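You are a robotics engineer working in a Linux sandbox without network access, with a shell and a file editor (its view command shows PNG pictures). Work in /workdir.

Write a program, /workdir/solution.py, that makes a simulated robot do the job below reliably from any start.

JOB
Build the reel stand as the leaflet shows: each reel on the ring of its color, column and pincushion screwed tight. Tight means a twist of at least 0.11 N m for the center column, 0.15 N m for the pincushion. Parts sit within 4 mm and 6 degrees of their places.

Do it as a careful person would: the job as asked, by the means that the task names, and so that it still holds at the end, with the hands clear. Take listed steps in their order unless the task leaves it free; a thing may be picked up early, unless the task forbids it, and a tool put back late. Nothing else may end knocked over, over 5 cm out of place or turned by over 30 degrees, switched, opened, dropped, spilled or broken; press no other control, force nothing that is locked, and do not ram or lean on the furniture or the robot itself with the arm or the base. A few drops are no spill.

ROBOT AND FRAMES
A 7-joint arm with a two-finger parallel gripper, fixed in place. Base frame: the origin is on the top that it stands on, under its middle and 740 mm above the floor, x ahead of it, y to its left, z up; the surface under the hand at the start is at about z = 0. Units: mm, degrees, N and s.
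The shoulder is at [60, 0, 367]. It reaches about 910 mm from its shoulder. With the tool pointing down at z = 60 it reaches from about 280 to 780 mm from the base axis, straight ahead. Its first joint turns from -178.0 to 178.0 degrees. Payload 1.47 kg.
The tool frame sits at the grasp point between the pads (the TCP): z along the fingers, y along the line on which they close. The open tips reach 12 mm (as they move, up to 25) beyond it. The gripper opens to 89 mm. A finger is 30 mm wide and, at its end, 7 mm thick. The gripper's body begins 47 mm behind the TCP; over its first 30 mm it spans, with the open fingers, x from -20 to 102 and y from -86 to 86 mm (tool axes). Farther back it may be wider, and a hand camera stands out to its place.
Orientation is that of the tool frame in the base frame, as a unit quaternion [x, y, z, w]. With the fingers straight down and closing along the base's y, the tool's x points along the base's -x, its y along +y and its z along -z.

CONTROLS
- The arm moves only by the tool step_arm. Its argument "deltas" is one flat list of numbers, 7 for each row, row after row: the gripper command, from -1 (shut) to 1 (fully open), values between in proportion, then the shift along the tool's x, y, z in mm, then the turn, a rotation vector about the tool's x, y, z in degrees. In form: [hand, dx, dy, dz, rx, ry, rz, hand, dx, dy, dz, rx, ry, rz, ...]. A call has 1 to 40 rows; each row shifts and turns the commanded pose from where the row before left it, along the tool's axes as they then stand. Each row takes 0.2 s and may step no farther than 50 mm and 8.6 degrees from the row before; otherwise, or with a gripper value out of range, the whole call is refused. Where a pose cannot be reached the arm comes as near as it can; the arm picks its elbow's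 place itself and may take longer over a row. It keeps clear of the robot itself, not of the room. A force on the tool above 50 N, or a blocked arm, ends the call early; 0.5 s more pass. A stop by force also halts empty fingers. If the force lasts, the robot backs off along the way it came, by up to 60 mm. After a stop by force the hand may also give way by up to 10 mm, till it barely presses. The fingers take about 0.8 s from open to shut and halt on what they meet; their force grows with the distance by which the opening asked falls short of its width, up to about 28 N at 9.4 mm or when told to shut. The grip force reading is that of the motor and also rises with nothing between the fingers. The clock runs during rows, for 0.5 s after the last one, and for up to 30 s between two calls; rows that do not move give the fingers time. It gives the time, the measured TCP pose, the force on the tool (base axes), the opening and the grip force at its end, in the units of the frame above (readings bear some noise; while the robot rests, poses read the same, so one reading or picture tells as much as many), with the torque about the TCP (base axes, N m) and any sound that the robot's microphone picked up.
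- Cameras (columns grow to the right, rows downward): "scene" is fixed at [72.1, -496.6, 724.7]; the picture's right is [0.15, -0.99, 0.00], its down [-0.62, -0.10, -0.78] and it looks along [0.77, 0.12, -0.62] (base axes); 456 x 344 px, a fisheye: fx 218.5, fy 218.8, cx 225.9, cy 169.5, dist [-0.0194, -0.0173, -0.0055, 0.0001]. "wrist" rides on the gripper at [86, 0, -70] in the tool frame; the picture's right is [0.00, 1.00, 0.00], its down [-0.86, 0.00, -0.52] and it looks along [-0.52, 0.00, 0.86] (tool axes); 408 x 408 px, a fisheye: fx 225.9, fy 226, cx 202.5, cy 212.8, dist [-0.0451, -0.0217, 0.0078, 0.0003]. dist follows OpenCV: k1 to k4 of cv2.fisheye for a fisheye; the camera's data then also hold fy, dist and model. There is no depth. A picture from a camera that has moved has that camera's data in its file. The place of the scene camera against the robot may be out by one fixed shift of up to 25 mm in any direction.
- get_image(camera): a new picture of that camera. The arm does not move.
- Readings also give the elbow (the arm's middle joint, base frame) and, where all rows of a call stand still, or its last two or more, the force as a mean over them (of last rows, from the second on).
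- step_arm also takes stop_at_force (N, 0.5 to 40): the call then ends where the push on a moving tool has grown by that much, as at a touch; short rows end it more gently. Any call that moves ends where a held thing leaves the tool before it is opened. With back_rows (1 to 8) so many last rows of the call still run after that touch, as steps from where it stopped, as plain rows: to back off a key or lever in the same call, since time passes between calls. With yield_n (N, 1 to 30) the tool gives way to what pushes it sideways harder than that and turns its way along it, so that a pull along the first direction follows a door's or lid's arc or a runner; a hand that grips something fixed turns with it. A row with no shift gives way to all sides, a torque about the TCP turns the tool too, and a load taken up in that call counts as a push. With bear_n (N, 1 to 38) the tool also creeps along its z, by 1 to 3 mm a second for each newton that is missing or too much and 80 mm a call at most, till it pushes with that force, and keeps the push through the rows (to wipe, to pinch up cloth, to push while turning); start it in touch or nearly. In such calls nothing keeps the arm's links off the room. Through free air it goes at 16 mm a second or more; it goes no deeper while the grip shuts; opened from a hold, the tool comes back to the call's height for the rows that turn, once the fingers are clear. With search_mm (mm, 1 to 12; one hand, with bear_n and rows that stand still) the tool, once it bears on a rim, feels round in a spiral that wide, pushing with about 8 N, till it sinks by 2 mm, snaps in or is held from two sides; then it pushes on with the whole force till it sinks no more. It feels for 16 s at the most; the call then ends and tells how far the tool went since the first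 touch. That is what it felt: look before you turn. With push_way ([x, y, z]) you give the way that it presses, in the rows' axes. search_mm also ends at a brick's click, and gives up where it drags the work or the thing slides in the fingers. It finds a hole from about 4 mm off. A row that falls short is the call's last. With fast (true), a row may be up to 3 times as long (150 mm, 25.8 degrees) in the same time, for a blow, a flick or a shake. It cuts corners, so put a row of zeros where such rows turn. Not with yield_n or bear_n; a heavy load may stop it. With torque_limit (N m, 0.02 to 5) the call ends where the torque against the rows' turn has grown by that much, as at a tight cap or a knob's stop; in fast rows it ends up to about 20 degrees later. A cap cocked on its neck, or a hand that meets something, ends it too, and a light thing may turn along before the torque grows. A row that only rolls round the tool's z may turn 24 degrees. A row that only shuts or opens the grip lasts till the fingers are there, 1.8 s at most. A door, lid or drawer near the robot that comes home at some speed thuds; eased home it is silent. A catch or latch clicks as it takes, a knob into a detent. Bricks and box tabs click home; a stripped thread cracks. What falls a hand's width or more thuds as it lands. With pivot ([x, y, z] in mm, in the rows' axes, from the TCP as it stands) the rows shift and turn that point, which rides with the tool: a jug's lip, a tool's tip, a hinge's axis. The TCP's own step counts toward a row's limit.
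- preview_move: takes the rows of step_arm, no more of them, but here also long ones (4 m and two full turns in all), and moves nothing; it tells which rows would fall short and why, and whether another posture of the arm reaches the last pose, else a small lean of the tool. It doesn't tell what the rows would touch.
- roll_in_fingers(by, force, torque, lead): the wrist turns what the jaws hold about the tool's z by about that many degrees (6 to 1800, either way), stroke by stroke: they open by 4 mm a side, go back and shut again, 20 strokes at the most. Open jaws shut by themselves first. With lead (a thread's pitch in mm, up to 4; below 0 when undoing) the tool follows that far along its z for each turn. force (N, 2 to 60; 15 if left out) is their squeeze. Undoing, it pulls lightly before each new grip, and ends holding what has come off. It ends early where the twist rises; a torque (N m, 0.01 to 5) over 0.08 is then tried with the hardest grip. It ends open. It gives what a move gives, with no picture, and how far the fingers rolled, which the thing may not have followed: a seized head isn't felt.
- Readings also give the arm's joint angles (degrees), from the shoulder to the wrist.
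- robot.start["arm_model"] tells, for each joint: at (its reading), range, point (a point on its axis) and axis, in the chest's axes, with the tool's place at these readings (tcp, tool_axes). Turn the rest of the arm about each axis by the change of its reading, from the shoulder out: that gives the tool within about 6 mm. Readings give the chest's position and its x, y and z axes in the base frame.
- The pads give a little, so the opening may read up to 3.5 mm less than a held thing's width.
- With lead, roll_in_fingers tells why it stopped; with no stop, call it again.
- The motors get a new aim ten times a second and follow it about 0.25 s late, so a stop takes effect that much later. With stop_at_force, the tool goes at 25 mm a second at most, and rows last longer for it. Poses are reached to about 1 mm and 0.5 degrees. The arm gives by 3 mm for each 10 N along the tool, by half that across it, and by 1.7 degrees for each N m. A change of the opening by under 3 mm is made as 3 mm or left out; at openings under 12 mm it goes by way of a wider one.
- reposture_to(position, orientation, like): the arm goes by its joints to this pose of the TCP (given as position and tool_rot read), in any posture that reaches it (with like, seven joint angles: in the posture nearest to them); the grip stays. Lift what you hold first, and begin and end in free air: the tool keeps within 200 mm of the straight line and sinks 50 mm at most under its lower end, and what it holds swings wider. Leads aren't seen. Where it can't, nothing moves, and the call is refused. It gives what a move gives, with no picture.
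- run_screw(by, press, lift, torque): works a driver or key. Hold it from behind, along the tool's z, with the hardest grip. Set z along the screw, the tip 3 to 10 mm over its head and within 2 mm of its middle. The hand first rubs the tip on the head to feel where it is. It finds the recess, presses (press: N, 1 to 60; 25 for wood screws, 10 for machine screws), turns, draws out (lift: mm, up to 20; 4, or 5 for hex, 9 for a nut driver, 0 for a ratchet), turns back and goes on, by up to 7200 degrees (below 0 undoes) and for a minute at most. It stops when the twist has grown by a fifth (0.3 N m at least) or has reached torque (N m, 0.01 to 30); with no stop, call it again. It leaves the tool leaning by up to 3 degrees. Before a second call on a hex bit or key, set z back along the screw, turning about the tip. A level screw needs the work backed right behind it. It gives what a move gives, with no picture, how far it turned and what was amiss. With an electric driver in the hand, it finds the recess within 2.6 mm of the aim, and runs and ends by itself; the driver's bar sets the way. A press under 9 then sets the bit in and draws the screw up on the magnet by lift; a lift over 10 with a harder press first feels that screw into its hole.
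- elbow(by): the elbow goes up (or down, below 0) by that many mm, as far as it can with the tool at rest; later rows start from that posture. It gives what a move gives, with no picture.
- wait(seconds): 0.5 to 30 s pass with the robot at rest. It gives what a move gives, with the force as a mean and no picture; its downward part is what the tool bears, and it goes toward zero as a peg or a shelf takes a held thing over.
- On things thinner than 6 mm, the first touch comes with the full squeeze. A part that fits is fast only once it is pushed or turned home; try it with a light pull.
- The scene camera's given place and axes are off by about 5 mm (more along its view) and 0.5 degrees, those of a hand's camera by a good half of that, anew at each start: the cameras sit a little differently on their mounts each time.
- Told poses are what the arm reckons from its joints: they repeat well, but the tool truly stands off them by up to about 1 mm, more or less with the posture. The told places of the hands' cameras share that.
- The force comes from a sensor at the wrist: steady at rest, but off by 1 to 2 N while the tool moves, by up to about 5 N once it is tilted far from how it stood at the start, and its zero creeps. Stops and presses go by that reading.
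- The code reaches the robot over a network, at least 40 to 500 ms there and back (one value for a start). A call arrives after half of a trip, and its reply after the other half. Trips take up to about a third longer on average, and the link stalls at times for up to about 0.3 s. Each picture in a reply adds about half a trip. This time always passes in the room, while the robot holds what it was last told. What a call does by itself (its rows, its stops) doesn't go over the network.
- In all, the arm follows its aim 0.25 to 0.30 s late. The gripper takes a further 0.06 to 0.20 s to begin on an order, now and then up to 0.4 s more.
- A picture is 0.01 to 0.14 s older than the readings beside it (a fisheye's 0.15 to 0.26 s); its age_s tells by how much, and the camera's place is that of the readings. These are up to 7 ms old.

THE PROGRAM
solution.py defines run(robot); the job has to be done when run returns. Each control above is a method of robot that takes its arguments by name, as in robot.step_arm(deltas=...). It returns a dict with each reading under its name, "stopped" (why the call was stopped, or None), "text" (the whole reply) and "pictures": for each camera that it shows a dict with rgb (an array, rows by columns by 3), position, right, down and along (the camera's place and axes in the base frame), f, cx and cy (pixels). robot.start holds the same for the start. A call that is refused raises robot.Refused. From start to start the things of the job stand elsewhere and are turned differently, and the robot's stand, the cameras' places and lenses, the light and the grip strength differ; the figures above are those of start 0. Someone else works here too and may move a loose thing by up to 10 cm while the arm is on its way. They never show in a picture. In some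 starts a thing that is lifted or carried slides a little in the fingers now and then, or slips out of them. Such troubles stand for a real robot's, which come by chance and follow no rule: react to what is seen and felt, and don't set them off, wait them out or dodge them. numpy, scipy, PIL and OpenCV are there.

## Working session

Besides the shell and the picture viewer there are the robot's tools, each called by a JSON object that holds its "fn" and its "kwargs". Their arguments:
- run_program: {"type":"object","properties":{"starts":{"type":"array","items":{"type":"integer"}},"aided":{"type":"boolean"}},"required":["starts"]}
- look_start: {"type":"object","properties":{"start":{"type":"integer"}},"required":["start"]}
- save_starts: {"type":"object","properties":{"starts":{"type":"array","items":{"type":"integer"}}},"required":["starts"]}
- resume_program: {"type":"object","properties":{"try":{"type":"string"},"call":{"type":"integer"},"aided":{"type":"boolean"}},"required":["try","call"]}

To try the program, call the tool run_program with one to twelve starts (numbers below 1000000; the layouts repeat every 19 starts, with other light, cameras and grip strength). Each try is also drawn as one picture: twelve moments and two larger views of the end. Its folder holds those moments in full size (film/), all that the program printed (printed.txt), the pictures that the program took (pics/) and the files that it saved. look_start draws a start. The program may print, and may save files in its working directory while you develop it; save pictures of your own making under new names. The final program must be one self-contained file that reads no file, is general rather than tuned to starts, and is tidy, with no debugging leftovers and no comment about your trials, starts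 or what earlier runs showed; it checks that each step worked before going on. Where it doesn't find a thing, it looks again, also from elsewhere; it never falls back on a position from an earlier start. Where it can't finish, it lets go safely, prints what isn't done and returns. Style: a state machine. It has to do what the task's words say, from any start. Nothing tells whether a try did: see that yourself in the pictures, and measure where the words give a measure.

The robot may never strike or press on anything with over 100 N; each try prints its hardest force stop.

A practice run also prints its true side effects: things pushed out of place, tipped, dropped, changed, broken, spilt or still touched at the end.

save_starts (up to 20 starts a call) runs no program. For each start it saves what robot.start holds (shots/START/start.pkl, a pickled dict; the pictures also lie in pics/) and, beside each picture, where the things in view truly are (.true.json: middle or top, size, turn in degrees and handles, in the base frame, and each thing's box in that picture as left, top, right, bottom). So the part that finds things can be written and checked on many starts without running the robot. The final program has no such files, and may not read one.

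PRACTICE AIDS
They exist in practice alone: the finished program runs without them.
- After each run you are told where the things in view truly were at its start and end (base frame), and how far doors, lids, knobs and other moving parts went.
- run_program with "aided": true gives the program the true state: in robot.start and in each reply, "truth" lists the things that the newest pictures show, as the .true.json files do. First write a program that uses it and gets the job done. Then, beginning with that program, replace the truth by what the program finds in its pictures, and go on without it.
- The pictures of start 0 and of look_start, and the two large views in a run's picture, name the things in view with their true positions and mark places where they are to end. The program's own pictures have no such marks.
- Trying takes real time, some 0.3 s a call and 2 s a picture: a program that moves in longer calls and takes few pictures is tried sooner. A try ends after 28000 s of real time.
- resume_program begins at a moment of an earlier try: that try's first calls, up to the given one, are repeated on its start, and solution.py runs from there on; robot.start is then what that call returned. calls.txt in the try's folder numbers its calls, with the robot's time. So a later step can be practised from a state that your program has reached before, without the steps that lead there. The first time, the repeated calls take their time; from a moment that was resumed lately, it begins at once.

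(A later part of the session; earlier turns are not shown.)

```bash
cd /workdir; sed -n 1,420p src/h_job.py
```

```text
# ---------------------------------------------------------------- the job

NUDGES = np.vstack([np.zeros((2, 3)), 1.6 * heading(np.arange(0, 720, 144)), 3.2 * heading(np.arange(36, 756, 144))])
PATIENCE = 8                                # failures in one step before the job is given up


class Job:
    """The state machine. Each state is a method that returns the next one."""

    def __init__(self, robot):
        self.robot, self.arm = robot, Arm(robot)
        self.room, self.steps = Room(self.arm.chain), leaflet_steps()
        self.mount, self.floor = np.zeros(6), HIGH
        self.views = []                     # the first, wide views
        self.part = self.held = None        # the part in work: on the table, and in the tool frame
        self.purpose = FIT
        self.haunts, self.blanks = [], []   # where the part is still to be sought, and where it was not

    def run(self):
        state = self.find_foot
        while state:
            try:
                state = state()
            except (Trouble, self.robot.Refused) as trouble:
                state = self.note(trouble)

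    @property
    def step(self):
        return self.steps[0]

    def note(self, trouble):
        if not self.steps:
            print(f"The last look at the stand failed: {trouble}.")
            return self.park
        print(f"{self.step.name}: {trouble}")
        self.step.failures += 1
        return self.recover if self.step.failures < PATIENCE else self.give_up

    # -- moving and looking

    def go(self, place, frame, like):
        """Rises, swings over and sinks to a pose, feeling for what may be in the way."""
        arm = self.arm
        joints = arm.chain.inverse(place[None], frame[None], like[None])[0][0]
        postures, height = self.room.route(arm.joints, joints, *hand_points(arm.width, self.held), self.floor)
        if height > arm.place[2] + 3:
            arm.move(arm.place + (height - arm.place[2]) * UP)
        arm.swing(postures)
        if arm.place[2] > place[2] + 70:
            arm.move(place + 50 * UP, frame)
        if not arm.near(place, frame) and arm.feel(place, 7, 5, frame):
            raise Trouble("something is in the hand's way")

    def snap(self):
        self.arm.rest()
        return View(self.robot.get_image(camera="wrist")["pictures"]["wrist"], self.arm.width, self.mount)

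    def inspect(self, target, count, distance=170, screened=True):
        """Views of a place from several sides."""
        arm, views = self.arm, []
        if not self.held and arm.hand < 1:
            arm.move(arm.place + max(0, CRUISE + 50 - arm.place[2]) * UP)
            arm.grip(OPEN)
        for _ in range(count):
            self.go(*self.room.vantage(target, distance, self.floor, [v.eye for v in views], arm.joints, self.held, arm.width))
            views.append(self.snap().cut_out(self.room.screens) if screened else self.snap())
        return views

    def refit_stand(self, views, others=()):
        """Brings the stand's pose up to date; false if it is no longer there."""
        others, stand = [*others, *self.room.loose], self.room.stand
        stand = fit(stand, views, [2, 2, 0.01, 0.003, 0.003, 2], others, (4, 2, 2))
        if match(stand, views, others)[0] < 0.55:
            return False
        self.room.stand = stand
        return True

    def refit_rods(self, views, others=()):
        """Finds how the rods lean in their holes."""
        foot, *parts = self.room.stand.parts
        for k, rod in enumerate(parts):
            if rod.shape is ROD:
                rest = [foot, *parts[:k], *parts[k + 1:], *others]
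                hole = min((foot.place + foot.frame @ at + 10 * UP for at in RINGS.values()), key=lambda h: length(h - rod.place))
                leans = [Body(ROD, hole, turn(lean)) for lean in combos(*[np.arange(-4.5, 5, 1.5)] * 2, [0]) if length(lean) < 5]
                rod = max(leans, key=lambda body: match(body, views, rest)[0] - 0.01 * body.tilt)
                parts[k] = fit(rod, views, [0.3, 0.3, 0.05, 0.5, 0.5, 0.01], rest, (2, 2))
        self.room.stand = Stand([foot, *parts])

    def refind_stand(self):
        stand = self.room.stand
        views = self.inspect(stand.middle, 3, 300)
        span = combos(np.arange(-12, 13, 3), np.arange(-12, 13, 3), [0])
        tried = [stand] + [stand.moved(foot.middle - stand.middle, turn_between(stand.foot.frame, foot.frame))
                           for _, foot in find(FOOT, views, stand.middle, 200, wanted=2)]
        tried = [s.moved(span[match(s, views, (), span).argmax()]) for s in tried]
        self.room.stand = max((fit(s, views, SLIDING) for s in tried), key=lambda s: match(s, views)[0])
        if not self.refit_stand(views):
            raise Trouble("the stand is not to be seen")

    def refit_loose(self, views, centre):
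        """Brings the poses of the loose parts near a centre up to date, and forgets those that are gone."""
        room = self.room
        for body in [b for b in room.loose if length(b.middle - centre) < 170 and len(best_views(views, b.middle, 2)) > 1]:
            room.loose.remove(body)
            others, near = room.bodies(), best_views(views, body.middle, 3)
            settled = settle(body, near, others)
            if match(settled, near, others)[0] > 0.65 * body.shape.sure:
                room.loose.append(settled)
            else:
                room.loose += [b for score, b in find(body.shape, views, body.middle, 130, others)[:1] if score > 0.8 * body.shape.sure]

    def refit_held(self, view):
        """Finds how the part sits in the fingers, and returns it where it now is."""
        arm = self.arm
        if arm.width < self.step.width - 4:
            raise Trouble("it slipped out of the fingers")
        part, pads = self.held.carried(arm.place, arm.frame), arm.place + 10 * arm.frame[:, 2]
        slides = combos(np.arange(-9, 9.1, 1.5), [0], np.arange(-9, 24.1, 1.5)) @ arm.frame.T
        tried = []
        for swing in np.arange(-24, 25, 3):
            spin = swing * arm.frame[:, 1]
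            body = part.moved((turn(spin) - np.eye(3)) @ (part.middle - pads), spin)
            scores = match(body, [view], (), slides) - 0.004 * (abs(swing) + length(slides) + length(slides[:, :2]))
            tried.append((scores.max(), body.moved(slides[scores.argmax()])))
        score, slid = max(tried, key=lambda t: t[0])
        if score > match(part, [view])[0] + 0.08:
            part = fit(slid, [view], [0.3, 0.15, 0.6, 0.1, 0.5, 1], (), (3, 2, 2), arm.frame)
        elif part.shape is PLATE:
            part = fit(part, [view], [0.1, 0.1, 0.03, 0.02, 0.05, 1], (), (3, 2, 2), arm.frame)
        self.held = part.within(arm.place, arm.frame)
        return part

    def hold_at(self, goal, shift=0):
        """The hand's pose that puts the held part at a goal."""
        frame = goal.frame @ self.held.frame.T
        return goal.place + shift - frame @ self.held.place, frame

    def let_go(self):
        arm = self.arm
        self.held = None
        arm.grip(max(self.step.width + 9, arm.width))
        arm.move(arm.place - 50 * arm.frame[:, 2], step=12)

    # -- states: getting to know the table

    def find_foot(self):
        """Looks down from a fan of high poses till the foot and the leaflet are found."""
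        arm, room = self.arm, self.room
        arm.move(arm.place + max(0, HIGH + 45 - arm.place[2]) * UP)
        self.views, yaws, around = [self.snap()], list(range(-120, 121, 30)), bearing(arm.place - SHOULDER)
        room.stand, room.leaflet, self.floor = None, None, HIGH
        while yaws:
            yaw = min(yaws, key=lambda a: abs(a - around) + 0.2 * abs(a))
            yaws.remove(yaw)
            place, frame = SHOULDER * [1, 1, 0] + 410 * heading(yaw) + 330 * UP, tool_frame(yaw, 20)
            self.go(place, frame, arm.chain.inverse(place[None], frame[None])[0][0])
            self.views.append(self.snap())
            if len(self.views) > 2 and not room.stand:
                for score, foot in find(FOOT, self.views, SHOULDER, 760)[:1]:
                    if score > FOOT.sure and len(best_views(self.views, foot.top, 2)) > 1:
                        room.stand, around = Stand([foot]), bearing(foot.place + 170 * foot.frame[:, 0] - SHOULDER)
            if len(self.views) > 3 and room.stand:
                leaflet = find_leaflet(self.views, room.stand.middle * [1, 1, 0])
                if edge_match(leaflet, self.views)[0] > 0.6 and len(best_views(self.views, leaflet.front, 2)) > 1:
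                    room.leaflet = leaflet
                    break
        if not room.leaflet:
            raise Trouble(f"the {'leaflet' if room.stand else 'foot'} is not to be seen")
        self.floor = CRUISE
        return self.measure_foot

    def measure_foot(self):
        """Close views of the foot give its pose, the camera's seat on its mount and the leaflet's edge."""
        room, foot = self.room, self.room.stand.foot
        near = self.inspect(foot.top, 4, screened=False)
        if match(settle(foot, near), near)[0] < 0.6:
            raise Trouble("the foot is not where it was")
        foot = settle(foot, near)
        wide = [view for view in self.views if match(settle(foot, [view]), [view])[0] > 0.7]
        self.mount, foot, error = calibrate(foot, near + wide, self.mount)
        if error > 0.45:
            raise Trouble("the views of the foot do not agree")
        room.stand, self.views = Stand([foot]), near + self.views
        for view in self.views:
            view.remount(self.mount)
        self.views += self.inspect(room.leaflet.front, 1, 260, screened=False)
        room.leaflet = room.leaflet.fitted(self.views)
        return self.survey

    def survey(self):
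        """Finds the parts on both sides of the foot, and the bare places on the table."""
        room, foot = self.room, self.room.stand.foot
        views = [view.cut_out(room.screens) for view in self.views]
        for side in (-230, 230):
            views += self.inspect(foot.place + side * foot.frame[:, 1], 3, 300)
        room.loose = []
        for shape in (CUSHION, PLATE, *REELS.values(), ROD, COLUMN, THIMBLE):
            wanted = 3 if shape is ROD else 1
            room.loose += [body for score, body in find(shape, views, foot.place, 500, room.bodies(), wanted)[:wanted]
                           if score > 0.75 * shape.sure]
        rods = np.array([body.place for body in room.loose if body.shape is ROD and body.tilt < 10]).reshape(-1, 3)
        if len(rods) > 1:
            row = max((a - b for a in rods for b in rods), key=length)
            room.rack = Box(rods.mean(0) * [1, 1, 0] + 16 * UP, [min(length(row), 100) / 2 + 28, 14, 16], turn(bearing(row) * UP))
        room.ground, self.views = Ground(views, foot.place), []
        return self.begin_step

    # -- states: fetching a part

    def begin_step(self):
        if not self.steps:
            return self.review
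        foot = self.room.stand.foot
        self.haunts = [foot.place + foot.frame @ [x, y, 0] for x, y in
                       ((0, -230), (0, 230), (0, 0), (-200, -300), (-200, 300), (0, 480), (0, -480), (220, 200), (-250, 0))]
        self.blanks = []
        return self.locate

    def locate(self):
        """Looks closely at the place where the part is thought to be."""
        room, shape = self.room, self.step.shape
        guesses = [body for body in room.loose if body.shape is shape]
        if not guesses:
            return self.seek
        guess = min(guesses, key=lambda body: body.tilt * 9 + length(body.middle - room.stand.middle))
        views = self.inspect(guess.middle, 3)
        room.loose.remove(guess)
        self.refit_loose(views, guess.middle)
        if length(guess.middle - room.stand.middle) < 190 and not self.refit_stand(views):
            self.refind_stand()
        for score, self.part in find(shape, views, guess.middle, 130, room.bodies())[:1]:
            if score > shape.sure * (0.9 - 0.03 * self.step.failures):
                room.loose.append(self.part)
                return self.pick if length(self.part.middle - guess.middle) < 45 else self.locate
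        self.blanks.append(guess.middle)
        self.haunts.insert(0, guess.middle * [1, 1, 0]) if len(self.blanks) == 1 else None
        return self.locate

    def seek(self):
        """Searches the next piece of the table for the part."""
        room, shape = self.room, self.step.shape
        if not self.haunts:
            raise Trouble("it is not to be seen")
        centre = self.haunts.pop(0)
        try:
            views = self.inspect(centre, 3, 260)
        except Trouble:
            return self.seek
        room.loose += [body for score, body in find(shape, views, centre, 300, room.bodies(), 2)
                       if score > 0.75 * shape.sure and all(length(body.middle - blank) > 20 for blank in self.blanks)][:1]
        return self.locate

    def pick(self):
        """Takes the part, after a last look that it is still there."""
        arm, room, step = self.arm, self.room, self.step
        grasp, self.purpose, way_out = room.plan(self.part, step, arm.joints)
        step.pickups += 1
        if step.pickups > PATIENCE:
            raise Trouble("it does not come to lie well")
        arm.grip(grasp.opening)
        ahead = grasp.frame[:, 2]
        room.failed.append((grasp.place, grasp.frame))
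        self.go(grasp.place - 45 * ahead, grasp.frame, grasp.joints)
        view, others = self.snap(), room.bodies(self.part)
        seen = fit(self.part, [view], [0.5, 0.5, 0.01, 0.003, 0.003, 0.3], others)
        place = grasp.place + seen.middle - self.part.middle
        if match(seen, [view], others)[0] < 0.55 * step.shape.sure or length(place - grasp.place) > 3.5:
            raise Trouble("it has moved")
        if arm.feel(place, 4, 4, grasp.frame):
            if length(arm.place - place) > 12:
                raise Trouble("the fingers met something above it")
            arm.move(arm.place - (1.5 + tip_reach(step.width) - tip_reach(grasp.opening)) * ahead)
        arm.grip(0)
        if abs(arm.width - step.width) > 3:
            arm.grip(grasp.opening)
            raise Trouble("the fingers missed it")
        held = grasp.held.carried(place, grasp.frame).within(arm.place, arm.frame)
        self.held = held.moved(-held.middle * [0, 1, 0], unit(np.cross(held.axis, held.axis * [1, 0, 1])) * angle(held.axis, held.axis * [1, 0, 1]))
        room.loose.remove(self.part)
        room.failed.pop()
        if way_out.any():
            arm.move(arm.place + way_out, step=6)
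        arm.move(arm.place + 35 * UP, step=10)
        return self.insert if self.purpose == FIT else self.set_down

    def set_down(self):
        """Puts the part on a free spot, from where it can be taken better."""
        arm, room, step = self.arm, self.room, self.step
        part = self.refit_held(self.snap())
        cost, goal, place, frame, joints = room.placings(self.held, step.width, room.goals(self.purpose, step, part), arm.joints)
        if cost == np.inf:
            raise Trouble("there is no room to put it down")
        self.go(place + 35 * UP, frame, joints)
        self.refit_held(self.snap())
        place, frame = self.hold_at(goal)
        arm.move(place + 25 * UP, frame)
        if not arm.feel(place - 8 * UP, 2.5, 1.5):
            raise Trouble("it does not touch the table")
        if arm.place[2] > place[2] + 12:
            room.ground.spots = room.ground.spots[length(room.ground.spots - goal.middle * [1, 1, 0]) > 70]
            raise Trouble("the spot is taken")
        part = self.held.carried(arm.place, arm.frame)
        room.loose.append(part.moved(-part.lowest * UP))
        arm.move(arm.place + 0.5 * UP)
        self.let_go()
        return self.locate

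    # -- states: putting a part on

    def line_up(self, seat, height, nudge):
        """Brings the held part over its seat (given on the foot) by sight. Returns the seat and the way from it
        to where the part enters."""
        arm, room = self.arm, self.room
        for _ in range(3):
            view = self.snap()
            part = self.refit_held(view)
            if not self.refit_stand([view], [part]):
                self.refind_stand()
                raise Trouble("the stand has moved")
            goal, mouth = seat.carried(room.stand.foot.place, room.stand.foot.frame), np.zeros(3)
            for rod in room.stand.parts:
                if rod.shape is ROD and seat.shape in REELS.values() and length((rod.place - goal.place)[:2]) < 10:
                    mouth = (rod.top - goal.place) * [1, 1, 0]
            place, frame = self.hold_at(goal, mouth + nudge + (height - goal.place[2]) * UP)
            done = length((place - arm.place)[:2]) < 1.5 and abs(place[2] - arm.place[2]) < 3
            if arm.feel(place, 4, 4, frame):
                raise Trouble("it touched too early")
            if done:
                break
        return goal, mouth + nudge

    def lower(self, goal, mouth):
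        """Lowers the held part from over its mouth toward its goal, and returns how far above that it stops."""
        arm, step = self.arm, self.step
        depth = step.entry - step.rest
        legs = [mouth + (depth - 12) * UP, 0.7 * mouth + 20 * UP] if depth > 50 else []
        if not any(arm.feel(self.hold_at(goal, leg)[0], 3, 3) for leg in legs):
            arm.feel(self.hold_at(goal, (0 if legs else mouth) - 3 * UP)[0], 3, 2)
        for way in range(0, 1100, 137):
            above = self.held.carried(arm.place, arm.frame).place[2] - step.rest
            if not 4 < above < depth - 20:
                break
            arm.move(self.hold_at(goal, 2.5 * heading(way) + (above + 2) * UP)[0])
            if not arm.feel(self.hold_at(goal, 2.5 * heading(way) + (above - 8) * UP)[0], 3, 2):
                arm.feel(self.hold_at(goal, -3 * UP)[0], 3, 2)
        return above

    def insert(self):
        """Lowers the part onto its seat; where it lands on a rim, tries again close by."""
        arm, room, step = self.arm, self.room, self.step
        depth = step.entry - step.rest
        for attempt, nudge in enumerate(NUDGES):
            if attempt and depth > 25:
                views = self.inspect(room.stand.foot.place + 85 * UP, 2)
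                self.refit_stand(views)
                self.refit_rods(views)
            if not attempt or depth > 25:
                cost, goal, place, frame, joints = room.placings(self.held, step.width, room.seats(step), arm.joints)
                if cost == np.inf:
                    raise Trouble("the hand has no room at the stand")
                seat = goal.within(room.stand.foot.place, room.stand.foot.frame)
                self.go(place + (depth + 40) * UP, frame, joints)
            goal, mouth = self.line_up(seat, step.entry + 12, nudge)
            if step.lead and (angle(self.held.axis, -UP) > 4 or abs(self.held.place[0]) > 3):
                raise Trouble("it sits askew in the fingers")
            above = self.lower(goal, mouth)
            if arm.width < step.width - 4:
                raise Trouble("it slipped out of the fingers")
            if above < min(4, depth / 2):
                arm.move(arm.place + 0.5 * UP)
                if step.lead:
                    return self.screw
                self.let_go()
                return self.check
            arm.move(arm.place + (depth + 12 - above) * UP, step=10)
        raise Trouble("it does not go on")

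    def over_screw(self):
        """The hand's pose on the axis of the stand, as low as it stands and as little turned as may be."""
        arm = self.arm
        return self.room.stand.foot.place + arm.place[2] * UP, tipped(-arm.frame[:, 2]).T @ arm.frame

    def screw(self):
        """Runs the part down its thread, stroke by stroke, till the twist rises."""
        arm, step = self.arm, self.step
        self.held, left = None, (step.rest - step.home) / step.lead * 360 + 900
        for by in [120] + [900] * int(left / 900 + 0.5):
            arm.read(self.robot.roll_in_fingers(by=by, force=20, torque=0.13, lead=step.lead))
            stopped = arm.stopped
            arm.grip(step.width + 9)
            arm.move(*self.over_screw())
            if stopped and by > 120:
                break
        return self.tighten

    def tighten(self):
        """Twists with the hardest grip, and reads the twist at the wrist."""
        arm, step = self.arm, self.step
        for _ in range(4):
            place, frame = self.over_screw()
            if arm.joints[6] > 100:
                arm.move(place, frame @ turn(-70 * UP))
            arm.grip(0)
            slack, twists = arm.twist, []
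            for _ in range(10):
                arm.follow([(arm.aim[0], arm.aim[1] @ turn(3 * UP))])
                twists.append(slack - arm.twist)
                if arm.stopped or twists[-1] > 2 * step.tight:
                    break
            step.twist = max(twists)
            arm.grip(step.width + 9)
            if step.twist > 1.5 * step.tight:
                break
        self.let_go()
        return self.check

    def check(self):
        """Looks whether the part of this step sits at its place."""
        room, step = self.room, self.step
```

```bash
cd /workdir; sed -n 420,520p src/h_job.py; cat src/e_parts.py src/f_find.py
```

```text
        room, step = self.room, self.step
        foot = room.stand.foot
        views = self.inspect(foot.place + foot.frame @ step.spot + (step.home + step.shape.height / 2) * UP, 2)
        seat = room.seats(step)[0].moved((step.home - step.rest) * UP)
        if not self.refit_stand(views, [seat]):
            self.refind_stand()
            return self.check
        seat = room.seats(step)[0].moved((step.home - step.rest) * UP)
        rises = np.outer(np.arange(0, step.rest - step.home + 1), UP)
        part = seat.moved(rises[match(seat, views, room.stand.parts, rises).argmax()])
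        for _ in range(2):
            part = fit(part, views, [1, 1, 0.3, 2, 2, 1] if step.shape is ROD else [1, 1, 0.7, 0.5, 0.5, 1], room.stand.parts)
        off = part.middle - seat.middle
        if match(part, views, room.stand.parts)[0] < 0.7 * step.shape.sure or length(off[:2]) > 3.8 or part.tilt > 8:
            print(f"{step.name}: not at its place")
            step.failures += 1
            return self.begin_step if step.failures < PATIENCE else self.give_up
        if step.lead and (off[2] > 3 or step.twist < 1.15 * step.tight):
            self.part = part
            return self.take_up_screw
        print(f"{step.name}: in place, {length(off):.1f} mm and {part.tilt:.1f} degrees off"
              + f", tightened with {step.twist:.2f} N m" * bool(step.lead))
        room.stand = Stand(room.stand.parts + [part if step.shape is ROD else seat])
        if PLATE not in [body.shape for body in room.stand.parts]:
            self.refit_rods(views)
        room.loose = [body for body in room.loose if body.shape is not step.shape or step.shape is ROD]
        self.steps.pop(0)
        return self.begin_step

    def take_up_screw(self):
        """Goes back to a part that sits on its thread but is not yet tight."""
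        arm, room, step = self.arm, self.room, self.step
        step.failures += 1
        if step.failures >= PATIENCE:
            return self.give_up
        held = Body(step.shape, step.grips[0] * UP, turn([180, 0, 0]))
        cost, _, place, frame, joints = room.placings(held, step.width, room.seats(step), arm.joints)
        place = place + (self.part.place[2] - step.rest) * UP
        arm.grip(step.width + 15)
        self.go(place + 70 * UP, frame, joints)
        if arm.feel(place, 4, 4):
            raise Trouble("the fingers met something above it")
        return self.screw

    # -- states: trouble and the end

    def recover(self):
        """Gets clear after a failure and goes on from what is found."""
        arm, room, step = self.arm, self.room, self.step
        if not room.ground:
            return self.find_foot
        arm.rest(2)
        if self.held and arm.width > step.width - 4:
            arm.move(arm.place + 30 * UP, step=10)
            if self.purpose == FIT and (step.failures % 2 or step.shape is ROD):
                return self.insert
            self.purpose = STAND_UP if step.failures % 4 < 3 else SHIFT
            return self.set_down
        self.begin_step()
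        if self.held:
            self.haunts.insert(0, arm.place * [1, 1, 0])
        dropped, self.held = self.held, None
        if arm.place[2] < CRUISE + 60:
            self.let_go()
        if length((arm.place - room.stand.middle)[:2]) < 110 and (dropped or step.lead):
            step.failures -= 1
            return self.check
        return self.locate

    def review(self):
        """A last look at the whole stand."""
        stand = self.room.stand
        views = self.inspect(stand.middle + 50 * UP, 4, 200)
        self.refit_stand(views)
        for part in self.room.stand.parts[1:]:
            others = self.room.bodies(part)
            if part.shape not in (ROD, COLUMN) and match(part, views, others)[0] < 0.5 * part.shape.sure:
                print(f"The {part.shape.name} no longer shows at its place.")
        print("The reel stand is built.")
        return self.park

    def give_up(self):
        arm = self.arm
        print("Not done: " + ", ".join(step.name for step in self.steps) + ".")
        try:
            if self.held and arm.width > 2:
                self.purpose = SHIFT
                self.set_down()
        except (Trouble, self.robot.Refused):
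            arm.feel(arm.place * [1, 1, 0], 3, 4)
            arm.grip(arm.width + 9)
        self.steps = []
        return self.park

    def park(self):
        self.arm.follow([(self.arm.place + max(0, HIGH - self.arm.place[2]) * UP, self.arm.frame)])
        return None


def run(robot):
    Job(robot).run()
# ---------------------------------------------------------------- the parts

RINGS = {GREEN: 41 * heading(0), RED: 41 * heading(120), BLUE: 41 * heading(240)}       # in the foot's frame
PEG = 65 * heading(180)
DECK = 26.2                                 # height of the foot's top
LEVELS = (0, 8, DECK)                       # table, board, foot

FOOT = Shape("foot", [(0, 0, 0), (83, 0, 0), (86, 4, 0), (84, 13, 0), (78.5, DECK, 0), (0, DECK, 0)],
             (GREEN, RINGS[GREEN] + DECK * UP, 12), [(0, 48, [0])], 0.8,
             [(*at[:2], DECK, 22.4, tone) for tone, at in RINGS.items()], fold=1)
COLUMN = Shape("centre column", [(0, 0, BROWN), (12.9, 0, BROWN), (12.9, 13, BROWN), (11.6, 16, BROWN), (12.4, 22, BROWN),
                                 (12, 47, BROWN), (11, 54, BROWN), (12.9, 57.5, BROWN), (12.9, 61.5, BROWN),
                                 (3.3, 61.5, BRASS), (3.3, 90, BRASS), (0, 90, 0)],
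               (BRASS, 76 * UP, 4), [(90, 40, LEVELS), (0, 1, LEVELS), (78, 30, [0]), (101, 30, [0])], 0.7)
ROD = Shape("rod", [(0, 0, BRASS), (2, 0, BRASS), (3, 2, BRASS), (3, 85, BRASS), (2, 87, BRASS), (0, 87, 0)],
            (BRASS, 44 * UP, 3), [(0, 1, [9]), (90, 60, LEVELS), (83, 60, [0]), (70, 60, [0])], 0.42)
REELS = {tone: Shape(f"{name} reel", [(0, 0, DARK), (5.1, 0, PALE), (17.2, 0, 0), (17.2, 3.5, 0), (16.4, 3.5, tone),
                                      (16.4, 42.5, 0), (17.2, 42.5, 0), (17.2, 46, PALE), (5.1, 46, DARK), (0, 46, 0)],
                     (tone, 23 * UP, 9), [(0, 1, LEVELS), (90, 24, LEVELS), (15, 8, [0]), (35, 12, [0]), (55, 16, [0]), (76, 20, [0])], 0.75)
         for tone, name in ((GREEN, "green"), (RED, "red"), (BLUE, "blue"))}
THIMBLE = Shape("thimble", [(0, 0, 0), (9.8, 0, 0), (9, 3, 0), (7.7, 18, WHITE), (5.5, 21, WHITE), (0, 22, 0)],
                (WHITE, 20 * UP, 4), [(0, 1, LEVELS), (96, 16, LEVELS), (22, 8, [0])], 0.63)
PLATE = Shape("top plate", [(0, 0, BROWN), (52.3, 0, BROWN), (52.3, 6, BROWN), (16.7, 6, BROWN), (16.7, 18, BROWN),
                            (4.4, 18, DARK), (0, 18, 0)],
              (DARK, 6 * UP, 3), [(0, 8, (17, 8, 0)), (12, 12, (0, 8)), (25, 16, (0, 8))], 0.75,
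              [(*at[:2], 6, 4.4, 0) for at in RINGS.values()], fold=3)
CUSHION = Shape("pincushion", [(0, 0, BROWN), (25.3, 0, BROWN), (25.8, 13, RED), (28, 22, RED), (26, 31, RED),
                               (19, 39, RED), (5.8, 44, GREEN), (0, 45, 0)],
                (RED, 26 * UP, 14), [(0, 1, LEVELS)] + [(tilt, 18, (0, 8)) for tilt in (20, 40, 65, 90, 120)], 0.8)


class Step:
    """One part of the leaflet and how it is put on. Its bottom meets the stand at the height entry and ends at
    the height home, over spot. It is gripped at one of the heights grips, where it is width wide, with the hand
    leaning against its axis by lean at most. A screwed part rests on its thread at the height rest."""

    def __init__(self, name, shape, spot, entry, home, grips, width, lean, rest=None, lead=0.0, tight=0.0):
        self.name, self.shape, self.spot, self.entry, self.home = name, shape, spot, entry, home
        self.grips, self.width, self.lean = grips, width, lean
        self.rest, self.lead, self.tight = rest or home, lead, tight
        self.failures, self.pickups, self.twist = 0, 0, 0.0


def leaflet_steps():
    middle = np.zeros(3)
    return [Step("centre column", COLUMN, middle, 41, DECK, (52, 42, 32), 25.5, 0, rest=30, lead=1.5, tight=0.11),
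            *(Step(f"rod for the {REELS[tone].name}", ROD, at, DECK, 10, (72, 80), 6.1, 90) for tone, at in RINGS.items()),
            *(Step(REELS[tone].name, REELS[tone], at, 97, DECK, (40, 30, 48), 33.4, 30) for tone, at in RINGS.items()),
            Step("thimble", THIMBLE, PEG, 41, DECK, (30, 22), 17.9, 45),
            Step("top plate", PLATE, middle, 116, 86, (32.5,), 33.8, 0),
            Step("pincushion", CUSHION, middle, 116, 104, (28, 20), 55.1, 0, rest=111.5, lead=1.25, tight=0.15)]


# ---------------------------------------------------------------- finding things

SLIDING = [4, 4, 0.01, 0.003, 0.003, 4]     # slack of a thing that stands flat


def agreement(views, tone, points):
    """The share of the views that show this tone at these points."""
    total, seen = 0, 0.5
    for view in views:
        pixels = view.pixels(points)
        total, seen = total + sample(view.tones[tone], pixels), seen + sample(view.usable, pixels)
    return total / seen


def floor_plan(centre, reach, step):
    """A square grid of points on the table."""
    span = np.arange(-reach, reach + 1, step)
    return combos(centre[0] + span, centre[1] + span, [0]).reshape(len(span), len(span), 3)


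def edge_match(body, views, others=(), shifts=np.zeros((1, 3))):
    """How well the edges in the views follow a body's outline, up to 1, for each of some small shifts."""
    total, count = np.zeros(len(shifts)), 12
    for view in views:
        points, tangents = body.outline(view, others)
        pixels, normals = view.trace(points, tangents)
        doubled = np.stack([normals[:, 0] ** 2 - normals[:, 1] ** 2, 2 * normals.prod(1)], 1)
        grain = sample(view.soft_grain, pixels + np.tensordot(shifts, view.pixel_rates(points), (1, 1)))
        total, count = total + (grain * doubled).sum((1, 2)), count + len(pixels)
    return total / count


def match(body, views, others=(), shifts=np.zeros((1, 3))):
    """How well the views show a body's edges and colours, from 0 to about 1, for each of some small shifts."""
    tones = {}
    for view in views:
        points, expected = body.surface(view, others)
        pixels = view.pixels(points) + np.tensordot(shifts, view.pixel_rates(points), (1, 1))
        for tone in set(expected):
            tones.setdefault(tone, []).append(sample(view.tones[tone], pixels[:, expected == tone]))
    shares = {tone: np.hstack(found).mean(1) for tone, found in tones.items()}
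    colour = (shares.get(body.shape.cue[0], 0) + np.mean(list(shares.values()) or [0], 0)) / 2
    return 0.75 * edge_match(body, views, others, shifts) + 0.45 * colour


def best_views(views, point, count):
    return sorted((v for v in views if v.shows(point)), key=lambda v: length(v.eye - point))[:count]


def on_bare_top(views, points):
    """How well the views agree that these points lie on the table or on a board."""
    return np.minimum(1, agreement(views, TABLE, points) + agreement(views, BROWN, points))


def seeds(shape, views, centre, reach, others):
    """Places where the views agree on the shape's cue, the best first."""
    tone, spot, size = shape.cue
    step = 3 if size < 6 else 6
    plan = floor_plan(centre, reach, step)
    ground = 0.2 + blur(on_bare_top(views, plan + 4 * UP), (shape.radius + 15) / step) ** 2
    levels = {round((level + spot[2] * np.cos(np.radians(tilt)) + 0.8 * shape.radius * np.sin(np.radians(tilt))) / 8) * 8
              for tilt, _, supports in shape.rests for level in supports}
    found = []
    for level in levels:
        share = agreement(views, tone, plan + level * UP)
        peaks = (blur(share, size / step * 0.7) - blur(share, size / step * 3)) * ground
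        if shape is PLATE:
            holes = cv2.dilate(peaks, np.ones((2, 2)))
            peaks = blur(np.max([np.min([np.roll(holes, (-41 / step * heading(spin + k)[:2]).round().astype(int), (0, 1))
                                         for k in (0, 120, 240)], 0) for spin in range(0, 120, 5)], 0), 0.8)
        for i, j in np.argwhere((peaks == cv2.dilate(peaks, np.ones((5, 5)))) & (peaks > 0.02)):
            found.append((peaks[i, j], plan[i, j] + level * UP))
    places = []
    for _, place in sorted(found, key=lambda f: -f[0])[:300]:
        if all(length((place - p)[:2]) > 10 for p in places) and all(body.gap(place) > 2 for body in others):
            places.append(place)
    return places


def settle(body, views, others=()):
    """Fits a body that is roughly placed. One that stands upright keeps its height."""
    if body.shape is PLATE:
        body = max((body.moved(0, spin * body.axis) for spin in range(0, 120, 6)), key=lambda b: match(b, views, others)[0])
    for _ in range(2):
        body = fit(body, views, SLIDING if body.tilt < 0.5 and body.shape is not ROD else [4, 4, 2, 4, 4, 4], others)
    return body


def search(shape, seed, views, others, rests):
    """The pose of a shape that best explains the views, with its cue near the seed, and its score."""
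    span = np.arange(-12, 12.1, 3 if shape.radius > 5 else 2)
    tried = []
    for tilt, count, supports in rests:
        for yaw in np.arange(count) * 360 / count / (shape.fold if shape.fold and not tilt else 1):
            frame = turn(yaw * UP) @ turn([0, tilt, 0])
            body = Body(shape, seed - frame @ shape.cue[1], frame)
            body = body.moved(-body.lowest * UP)
            for levels in [supports] if count > 1 else np.reshape(supports, (-1, 1)):
                shifts = combos(span, span, levels)
                scores = match(body, views, shifts=shifts)
                tried.append((scores.max() + 0.03 * (not tilt), body.moved(shifts[scores.argmax()])))
    fitted = []
    for _, body in sorted(tried, key=lambda t: -t[0])[:3]:
        if body.tilt > 60:
            slides = np.outer(np.linspace(-0.5, 0.5, 31) * shape.height, body.axis * [1, 1, 0])
            body = body.moved(slides[match(body, views, others, slides).argmax()])
        body = settle(body, views, others)
        around = body.middle * [1, 1, 0] + 4 * UP + (shape.radius + 22) * heading(np.arange(0, 360, 15))
        doubt = (body.lowest < -5) + 0.02 * (body.tilt > 3) + 0.3 * ramp(on_bare_top(views, around).mean(), 0.4, 0.1)
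        fitted.append((match(body, views, others)[0] - doubt, body))
    return max(fitted, key=lambda f: f[0])


def find(shape, views, centre, reach, others=(), wanted=1):
    """The best matches of a shape within reach of a centre, with their scores. Its usual way to lie is tried first."""
    places, found = seeds(shape, views, centre, reach, others)[:4 + 3 * wanted], []
    for rests in (shape.rests[:1], shape.rests):
        for seed in places:
            sure = [body for score, body in found if score > shape.sure]
            if len(sure) < wanted and all(body.gap(seed) > 8 for body in sure):
                score, body = search(shape, seed, best_views(views, seed, 4), others, rests)
                if all(other.gap(body.middle) > 0 for other in others):
                    found.append((score, body))
    found.sort(key=lambda f: -f[0])
    return [f for k, f in enumerate(found) if all(f[1].gap(better.middle) > 3 for _, better in found[:k])]
```

```bash
cd /workdir; cat src/g_room.py
```

```text
# ---------------------------------------------------------------- keeping clear

class Box:
    def __init__(self, middle, half, frame=np.eye(3)):
        self.middle, self.half, self.frame = np.array(middle, float), np.array(half, float), frame
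        self.reach = length(self.half)

    def gap(self, points):
        over = abs((points - self.middle) @ self.frame) - self.half
        return length(np.maximum(over, 0)) + np.minimum(over.max(-1), 0)

    def hides(self, points, eye):
        start, rays = (eye - self.middle) @ self.frame, (points - eye) @ self.frame + 1e-9
        low, high = (-self.half - start) / rays, (self.half - start) / rays
        return np.maximum(np.minimum(low, high).max(-1), 0) < np.minimum(np.maximum(low, high).min(-1), 1)


PLINTH = Box([-1, 41, 84], [140, 173, 17])      # the slab that the arm stands on


class Leaflet(Box):
    """The leaning sheet, given by the middle of its front edge and the heading in which it leans."""

    def __init__(self, front, yaw):
        leaning = turn(yaw * UP) @ turn([0, 28.4, 0])
        super().__init__(front + leaning @ [8, 0, 152], [8, 211, 152], leaning)
        self.front, self.yaw = front, yaw
        self.behind = Box(front + 300 * heading(yaw) + 400 * UP, [100, 900, 400], turn(yaw * UP))

    def moved(self, shift, spin):
        return Leaflet(self.middle + shift + turn(spin) @ (self.front - self.middle), self.yaw + spin[2])

    def fitted(self, views):
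        leaflet = self
        for _ in range(2):
            leaflet = fit(leaflet, views, [8, 8, 0.01, 0.003, 0.003, 2], reaches=(9, 6, 3, 2))
        return leaflet

    def outline(self, view, others=()):
        corners = self.middle + (self.half * [[-1, -1, -1], [-1, 1, -1], [-1, 1, 1], [-1, -1, 1], [-1, -1, -1]]) @ self.frame.T
        points = np.linspace(corners[:-1], corners[1:], 32)[1:-1].reshape(-1, 3)
        keep = view.shows(points)
        return points[keep], np.tile(unit(np.diff(corners, axis=0)), (30, 1))[keep]


def find_leaflet(views, centre):
    """The leaning sheet of the leaflet's size that best fits the paper in the views."""
    plan = floor_plan(centre, 760, 8)
    paper = np.dstack([1.5 * agreement(views, PAPER, plan + h * UP) - agreement(views, TABLE, plan + h * UP)
                       for h in range(0, 241, 40)])
    middle, found = len(plan) // 2, []
    for yaw in np.arange(0, 360, 1.5):
        turned = cv2.warpAffine(paper, cv2.getRotationMatrix2D((middle, middle), -yaw, 1), paper.shape[:2])
        strip, end = cv2.blur(turned, (51, 1)), cv2.blur(turned, (5, 1))
        sheet = np.mean([np.roll(strip[..., k], -max(3 * k, 2), 0) for k in (0, *range(7))], 0)
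        front = np.mean([np.roll(strip[..., 0], k, 0) for k in (1, 3)], 0)
        sides = np.mean([np.roll(end[..., k], (-3 * k, side), (0, 1)) for k in range(4) for side in (-29, 29)], 0)
        score = sheet - 2 * np.maximum(0.3 - sheet, 0) - 0.2 * front - 0.24 * sides
        i, j = np.unravel_index(score.argmax(), score.shape)
        found.append((score[i, j], plan[middle, middle] + turn(yaw * UP) @ [8 * (i - middle), 8 * (j - middle), 0], yaw))
    return Leaflet(*max(found, key=lambda f: f[0])[1:]).fitted(views)


class Ground:
    """Where the table is bare, as the views around a centre show it."""

    def __init__(self, views, centre):
        plan = floor_plan(centre, 600, 10)
        self.corner = plan[0, 0]
        self.bare = (blur(agreement(views, TABLE, plan), 0.7) > 0.55).astype(np.float32)
        self.spots = plan[::2, ::2][cv2.erode(self.bare, np.ones((9, 9)), borderValue=0)[::2, ::2] > 0]

    def gap(self, points):
        return points[..., 2] - 12 * (1 - sample(self.bare, (points - self.corner)[..., 1::-1] / 10))


def clearance(points, things, pads=0.0):
    """For each set of padded points, its least distance from the things, up to 30."""
    gaps = np.full(points.shape[:-1], 200.0)
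    for thing in things:
        near = ((points - thing.middle) ** 2).sum(-1) < (thing.reach + 60) ** 2
        gaps[near] = np.minimum(gaps[near], thing.gap(points[near]))
    return np.minimum((gaps - pads).min(-1), 30)


def hand_points(opening, held=None):
    """Points on the hand and on what it holds, in the tool frame, and a padding for each."""
    parts = [block_points(block, 6 if k in (0, 1, 4, 5) else 15) for k, block in enumerate(hand_blocks(opening))]
    pads = [np.full(len(part), 0.0 if k in (0, 1, 4, 5) else 5.0) for k, part in enumerate(parts)]
    if held:
        parts.append(held.place + held.shape.rims[:, 0] @ held.frame.T)
        pads.append(np.zeros(len(parts[-1])))
    return np.vstack(parts), np.hstack(pads)


def posed(points, places, frames):
    return places[:, None] + points @ frames.swapaxes(1, 2)


FIT, STAND_UP, SHIFT = range(3)             # what a part is picked up for


class Room:
    """What is known to stand on the table, and which poses of the arm suit it."""

    def __init__(self, chain):
        self.chain = chain
        self.stand = self.leaflet = self.rack = self.ground = None
        self.loose = []
        self.failed = []                    # poses of the hand that did not work out

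    @property
    def screens(self):
        """The fixed things that are cut out of the pictures."""
        return [PLINTH] + [self.leaflet] * bool(self.leaflet)

    def bodies(self, skip=None):
        return [body for body in (self.stand.parts if self.stand else []) + self.loose if body is not skip]

    def things(self, skip=None):
        fixed = [thing for thing in (self.leaflet and self.leaflet.behind, self.rack) if thing]
        return self.screens + fixed + self.bodies(skip)

    def arm_clearance(self, joints):
        """The distance of the forearm and the wrist from the table and the things on it."""
        points = self.chain.forward(joints)[0]
        flange = points[:, 7] + 190 * unit(points[:, 6] - points[:, 7])
        links = np.concatenate([np.linspace(points[:, 3], points[:, 5], 7, axis=1),
                                np.linspace(points[:, 5], flange, 3, axis=1)], 1)
        return np.minimum(clearance(links, self.things()[1:], 58.0), links[..., 2].min(1) - 70)

    def hand_clearance(self, places, frames, opening, skip=None):
        """The distance of the hand from the things, and of all but its finger tips from the ground."""
        hand, pads = hand_points(opening)
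        points = posed(hand, places, frames)
        return np.minimum(clearance(points, self.things(skip), pads), self.ground.gap(points[:, pads > 0]).min(1) - 3)

    def postures(self, places, frames, now):
        """Joint angles for these poses and how awkward each is; without end where it is out of reach."""
        joints, reached = self.chain.inverse(places, frames)
        cost = abs(joints - now).max(1) / 200 + (joints[:, 6] / 140) ** 8 + abs(joints[:, 4]) / 120
        for rise in (0, 60, np.maximum(190 - places[:, 2:], 0)):
            raised, reaches = self.chain.inverse(places + rise * UP, frames, joints)
            reached &= reaches
            cost += (ramp(raised[:, 3], 166, 178) + ramp(raised[:, 3], 60, 30)) / 2 + abs(raised[:, 2]) / 60
        for place, frame in self.failed:
            cost += 4 * (length(places - place) < 30) * ramp(length(turn_between(frame, frames)), 30, 10)
        return joints, np.where(reached & (self.arm_clearance(joints) > 8), cost, np.inf)

    def vantage(self, target, distance, floor, earlier, now, held=None, opening=OPEN):
        """A pose from which the camera sees the target, from another side than the earlier eyes did."""
        yaws, leans, more = combos(np.arange(0, 360, 20), (-35, -20, -8, 5, 20, 35), (0, 70)).T
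        frames, (hand, pads) = tool_frame(yaws, leans), hand_points(opening, held)
        ways = frames @ SIGHT
        places = target - (distance + more)[:, None] * ways - frames @ CAMERA
        back = np.maximum(0, floor + 8 - posed(hand, places, frames)[..., 2].min(1)) / -ways[:, 2]
        places = places - back[:, None] * ways
        eyes = places + frames @ CAMERA
        joints, cost = self.postures(places, frames, now)
        cost += abs(leans) / 30 + (more + back) / 60 + sum(5 * ramp(angle(ways, target - eye), 45, 0) for eye in earlier)
        probes = target + np.array([[0, 0, 0], [12, 0, 0], [-12, 0, 0], [0, 12, 0], [0, -12, 0]])[:, None] + 0 * eyes
        for thing in self.things():
            if thing.gap(target) > 8:
                cost += sum(thing.hides(probe, eyes) for probe in probes) * (1.5 if thing in self.screens else 0.5)
        for k in np.argsort(cost)[:np.isfinite(cost).sum()]:
            if clearance(places[k] + hand @ frames[k].T, self.things(), pads) > 20:
                return places[k], frames[k], joints[k]
        raise Trouble("no place to look from")

    def route(self, start, goal, hand, pads, floor):
        """Postures for the arm to swing through from start to goal, raised till the way is clear, and their height."""
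        postures = np.linspace(start, goal, int((abs(goal - start) / [45, 45, 45, 45, 90, 50, 150]).max()) + 2)
        points, _, frames = self.chain.forward(postures)
        for height in np.arange(points[[0, -1], 7, 2].min(), 520, 20):
            postures, reached = self.chain.inverse(np.maximum(points[:, 7], [-np.inf, -np.inf, height]), frames, postures)
            path = np.linspace(postures[:-1], postures[1:], 12).reshape(-1, 7)
            links, _, turns = self.chain.forward(path)
            swept = posed(hand, links[:, 7], turns)
            gaps = clearance(swept, self.things(), pads)
            if (reached.all() and swept[..., 2].min() > floor and self.arm_clearance(path).min() > 5
                    and gaps.min() > np.clip(gaps[[0, -1]].min() - 1, 14 - 10 * (height > HIGH), 14)):
                return postures[1:], height
        raise Trouble("no clear way for the arm")

    def grasps(self, body, step, now):
        """Ways to take a body, the best first: cost, lean, pose, joints, opening and the way to lift it."""
        flips = [body.axis] + [-body.axis] * (body.shape is ROD or body.shape in REELS.values())
        ways = []
        for axis in flips:
            frame = turn(bearing(axis) * UP) @ turn([0, angle(axis, UP), 0])
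            yaws, leans, heights = combos(np.arange(0, 360, 10), (0, -15, 15, -30, 30, -45, 45, -60, 60, -75, 75, -90, 90), step.grips).T
            frames = frame @ tool_frame(yaws, leans)
            places = body.middle + np.outer(heights - body.shape.height / 2, axis)
            ways += [(p, f, lean, axis, step.grips.index(h)) for p, f, lean, h in zip(places, frames, leans, heights)
                     if f[2, 2] < -0.55 and abs(f[2, 1]) < (0.75 if abs(axis[2]) > 0.5 else 0.4)]
        places, frames, leans, axes, ranks = (np.array(column) for column in zip(*ways))
        tips = block_points(hand_blocks(step.width + 6)[0], 30)
        tips = np.vstack([tips, tips * [1, -1, 1]])
        ground = body.lowest + (7 if body.shape is PLATE else 0.7 if body.shape is ROD else 2)
        places += np.outer(np.maximum(0, ground - posed(tips, places, frames)[..., 2].min(1)), UP)
        line = body.place + np.outer(np.arange(0, 61.0 if body.shape is COLUMN else body.shape.height), body.axis)
        local = (line - places[:, None]) @ frames
        cover = ((abs(local[..., 0]) < 15) & (abs(local[..., 2] - tip_reach(step.width) + 18) < 18)).sum(1)
        joints, cost = self.postures(places, frames, now)
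        cost += abs(leans) / 25 + angle(frames[:, :, 2], -UP) / 45 + 0.2 * ranks + 2 * ramp(cover, 22, 4) + 3 * abs(frames[:, 2, 1])
        cost[cover < 4] = np.inf
        keep, found = np.flatnonzero(np.isfinite(cost)), []
        for opening in (min(step.width + 15, OPEN), step.width + 8):
            hand, pads = hand_points(opening)
            gaps = self.hand_clearance(places[keep], frames[keep], opening, body)
            good = (gaps > 0) & (clearance(posed(hand, places[keep], frames[keep]), [body], pads / 2) > 1)
            for k, gap in zip(keep[good], gaps[good]):
                held = Body(body.shape, body.middle - body.shape.height / 2 * axes[k],
                            body.frame if body.shape.fold else tipped(axes[k]))
                found.append(Grasp(cost[k] + 2.5 * ramp(gap, 12, 1) + (opening < step.width + 9), leans[k], places[k], frames[k],
                                   joints[k], opening, held.within(places[k], frames[k])))
        return sorted(found, key=lambda grasp: grasp.cost)

    def way_out(self, grasp, body):
        """The shift that frees a grasped body from under an overhang, so that it can be lifted; or None."""
        hand, pads = hand_points(grasp.opening, grasp.held)
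        points, rises = grasp.place + hand @ grasp.frame.T, np.outer(np.arange(10, 100, 15), UP)[:, None]
        if clearance(points + rises, [PLINTH], pads).min() > 4:
            return np.zeros(3)
        slides, ways = combos((12, 20, 30, 45), bearing(-grasp.frame[:, 2]) + np.array([-30, 0, 30])).T
        shifts = slides[:, None] * (heading(ways) + 0.3 * UP)
        gaps = [clearance(points + shift + rises, self.things(body), pads).min() for shift in shifts]
        return shifts[np.argmax(gaps)] if max(gaps) > 2 else None

    def placings(self, held, width, goals, now, skip=None):
        """The best of the goals (bodies) for a held part: its cost, the goal, and the hand's pose and joints there."""
        frames = np.array([goal.frame @ held.frame.T for goal in goals])
        places = np.array([goal.place for goal in goals]) - frames @ held.place
        joints, cost = self.postures(places, frames, now)
        gaps = self.hand_clearance(places, frames, width + 9, skip)
        cost = np.where(gaps > 0, cost + 2.5 * ramp(gaps, 12, 0), np.inf)
        cost += [(goal.tilt > 60) * angle(goal.axis, (SHOULDER - goal.place) * [1, 1, 0]) / 40 for goal in goals]
        eyes = places + frames @ CAMERA + 30 * UP
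        for body in self.bodies(skip):
            cost += 1.5 * body.hides(np.array([goal.place * [1, 1, 0] + max(goal.place[2], DECK + 8) * UP for goal in goals]), eyes) \
                * (body.gap(goals[0].middle) > 6)
        k = cost.argmin()
        return cost[k], goals[k], places[k], frames[k], joints[k]

    def seats(self, step):
        """The part of a step at its place on the stand, turned in all the ways that fit."""
        foot = self.stand.foot
        return [Body(step.shape, step.spot + step.rest * UP, turn(spin * UP)).carried(foot.place, foot.frame)
                for spin in range(0, 360, 120 if step.shape.fold else 10)]

    def berths(self, body, near, skip=None):
        """A body, tilted as it is, on the best free spots of the table. If it lies, its top points toward the arm."""
        spots, found = self.ground.spots, []
        room = np.min([thing.gap(spots + 25 * UP) for thing in self.things(skip)], 0)
        lies = body.tilt > 60
        cost = length(spots - near) / 400 + 3 * ramp(room, 110, 30)
        cost += abs(length(spots - SHOULDER * [1, 1, 0]) - (560 if lies else 440)) / 80
        for _ in range(3):
            spot = spots[cost.argmin()]
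            cost += 3 * (length(spots - spot) < 70)
            spins = np.arange(-30, 31, 15) + bearing(SHOULDER - spot) - bearing(body.axis) if lies else range(0, 360, 20)
            found += [body.moved((spot - body.middle) * [1, 1, 0] - body.lowest * UP, spin * UP) for spin in spins]
        return found

    def goals(self, purpose, step, part, skip=None):
        """Where a part may go: on the stand, upright on the table, or elsewhere on the table as it lies."""
        if purpose == FIT:
            return self.seats(step)
        return self.berths(Body(part.shape, part.place) if purpose == STAND_UP else part, part.middle, skip)

    def plan(self, body, step, now):
        """The best grasp of a body, what it is taken for, and the shift that frees it."""
        upright = Body(step.shape, step.grips[0] * UP, turn([180, 0, 0]))
        again = 1.5 + min(self.placings(upright, step.width, self.seats(step), now, body)[0], 5)
        purposes = [(FIT, 0, step.lean), (STAND_UP, again, 50 if body.shape is not ROD else -1), (SHIFT, again + 7, 90)]
        options = [(grasp.cost + extra, purpose, grasp) for grasp in self.grasps(body, step, now)
                   for purpose, extra, lean in purposes if abs(grasp.lean) <= lean]
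        best, tried = (np.inf,), set()
        for cost, purpose, grasp in sorted(options, key=lambda option: option[0]):
            kind = (purpose, grasp.lean, round(grasp.held.place[2] / 3))
            if cost < best[0] and kind not in tried and (shift := self.way_out(grasp, body)) is not None:
                tried.add(kind)
                goals = self.goals(purpose, step, grasp.held.carried(grasp.place, grasp.frame), body)
                best = min(best, (cost + self.placings(grasp.held, step.width, goals, now, body)[0], grasp, purpose, shift),
                           key=lambda plan: plan[0])
        if best[0] == np.inf:
            raise Trouble("the hand cannot get at it")
        return best[1:]


class Grasp:
    """A pose of the hand at a part. Lean is the angle between the two, held the part in the tool frame."""

    def __init__(self, cost, lean, place, frame, joints, opening, held):
        self.cost, self.lean, self.place, self.frame = cost, lean, place, frame
        self.joints, self.opening, self.held = joints, opening, held
```

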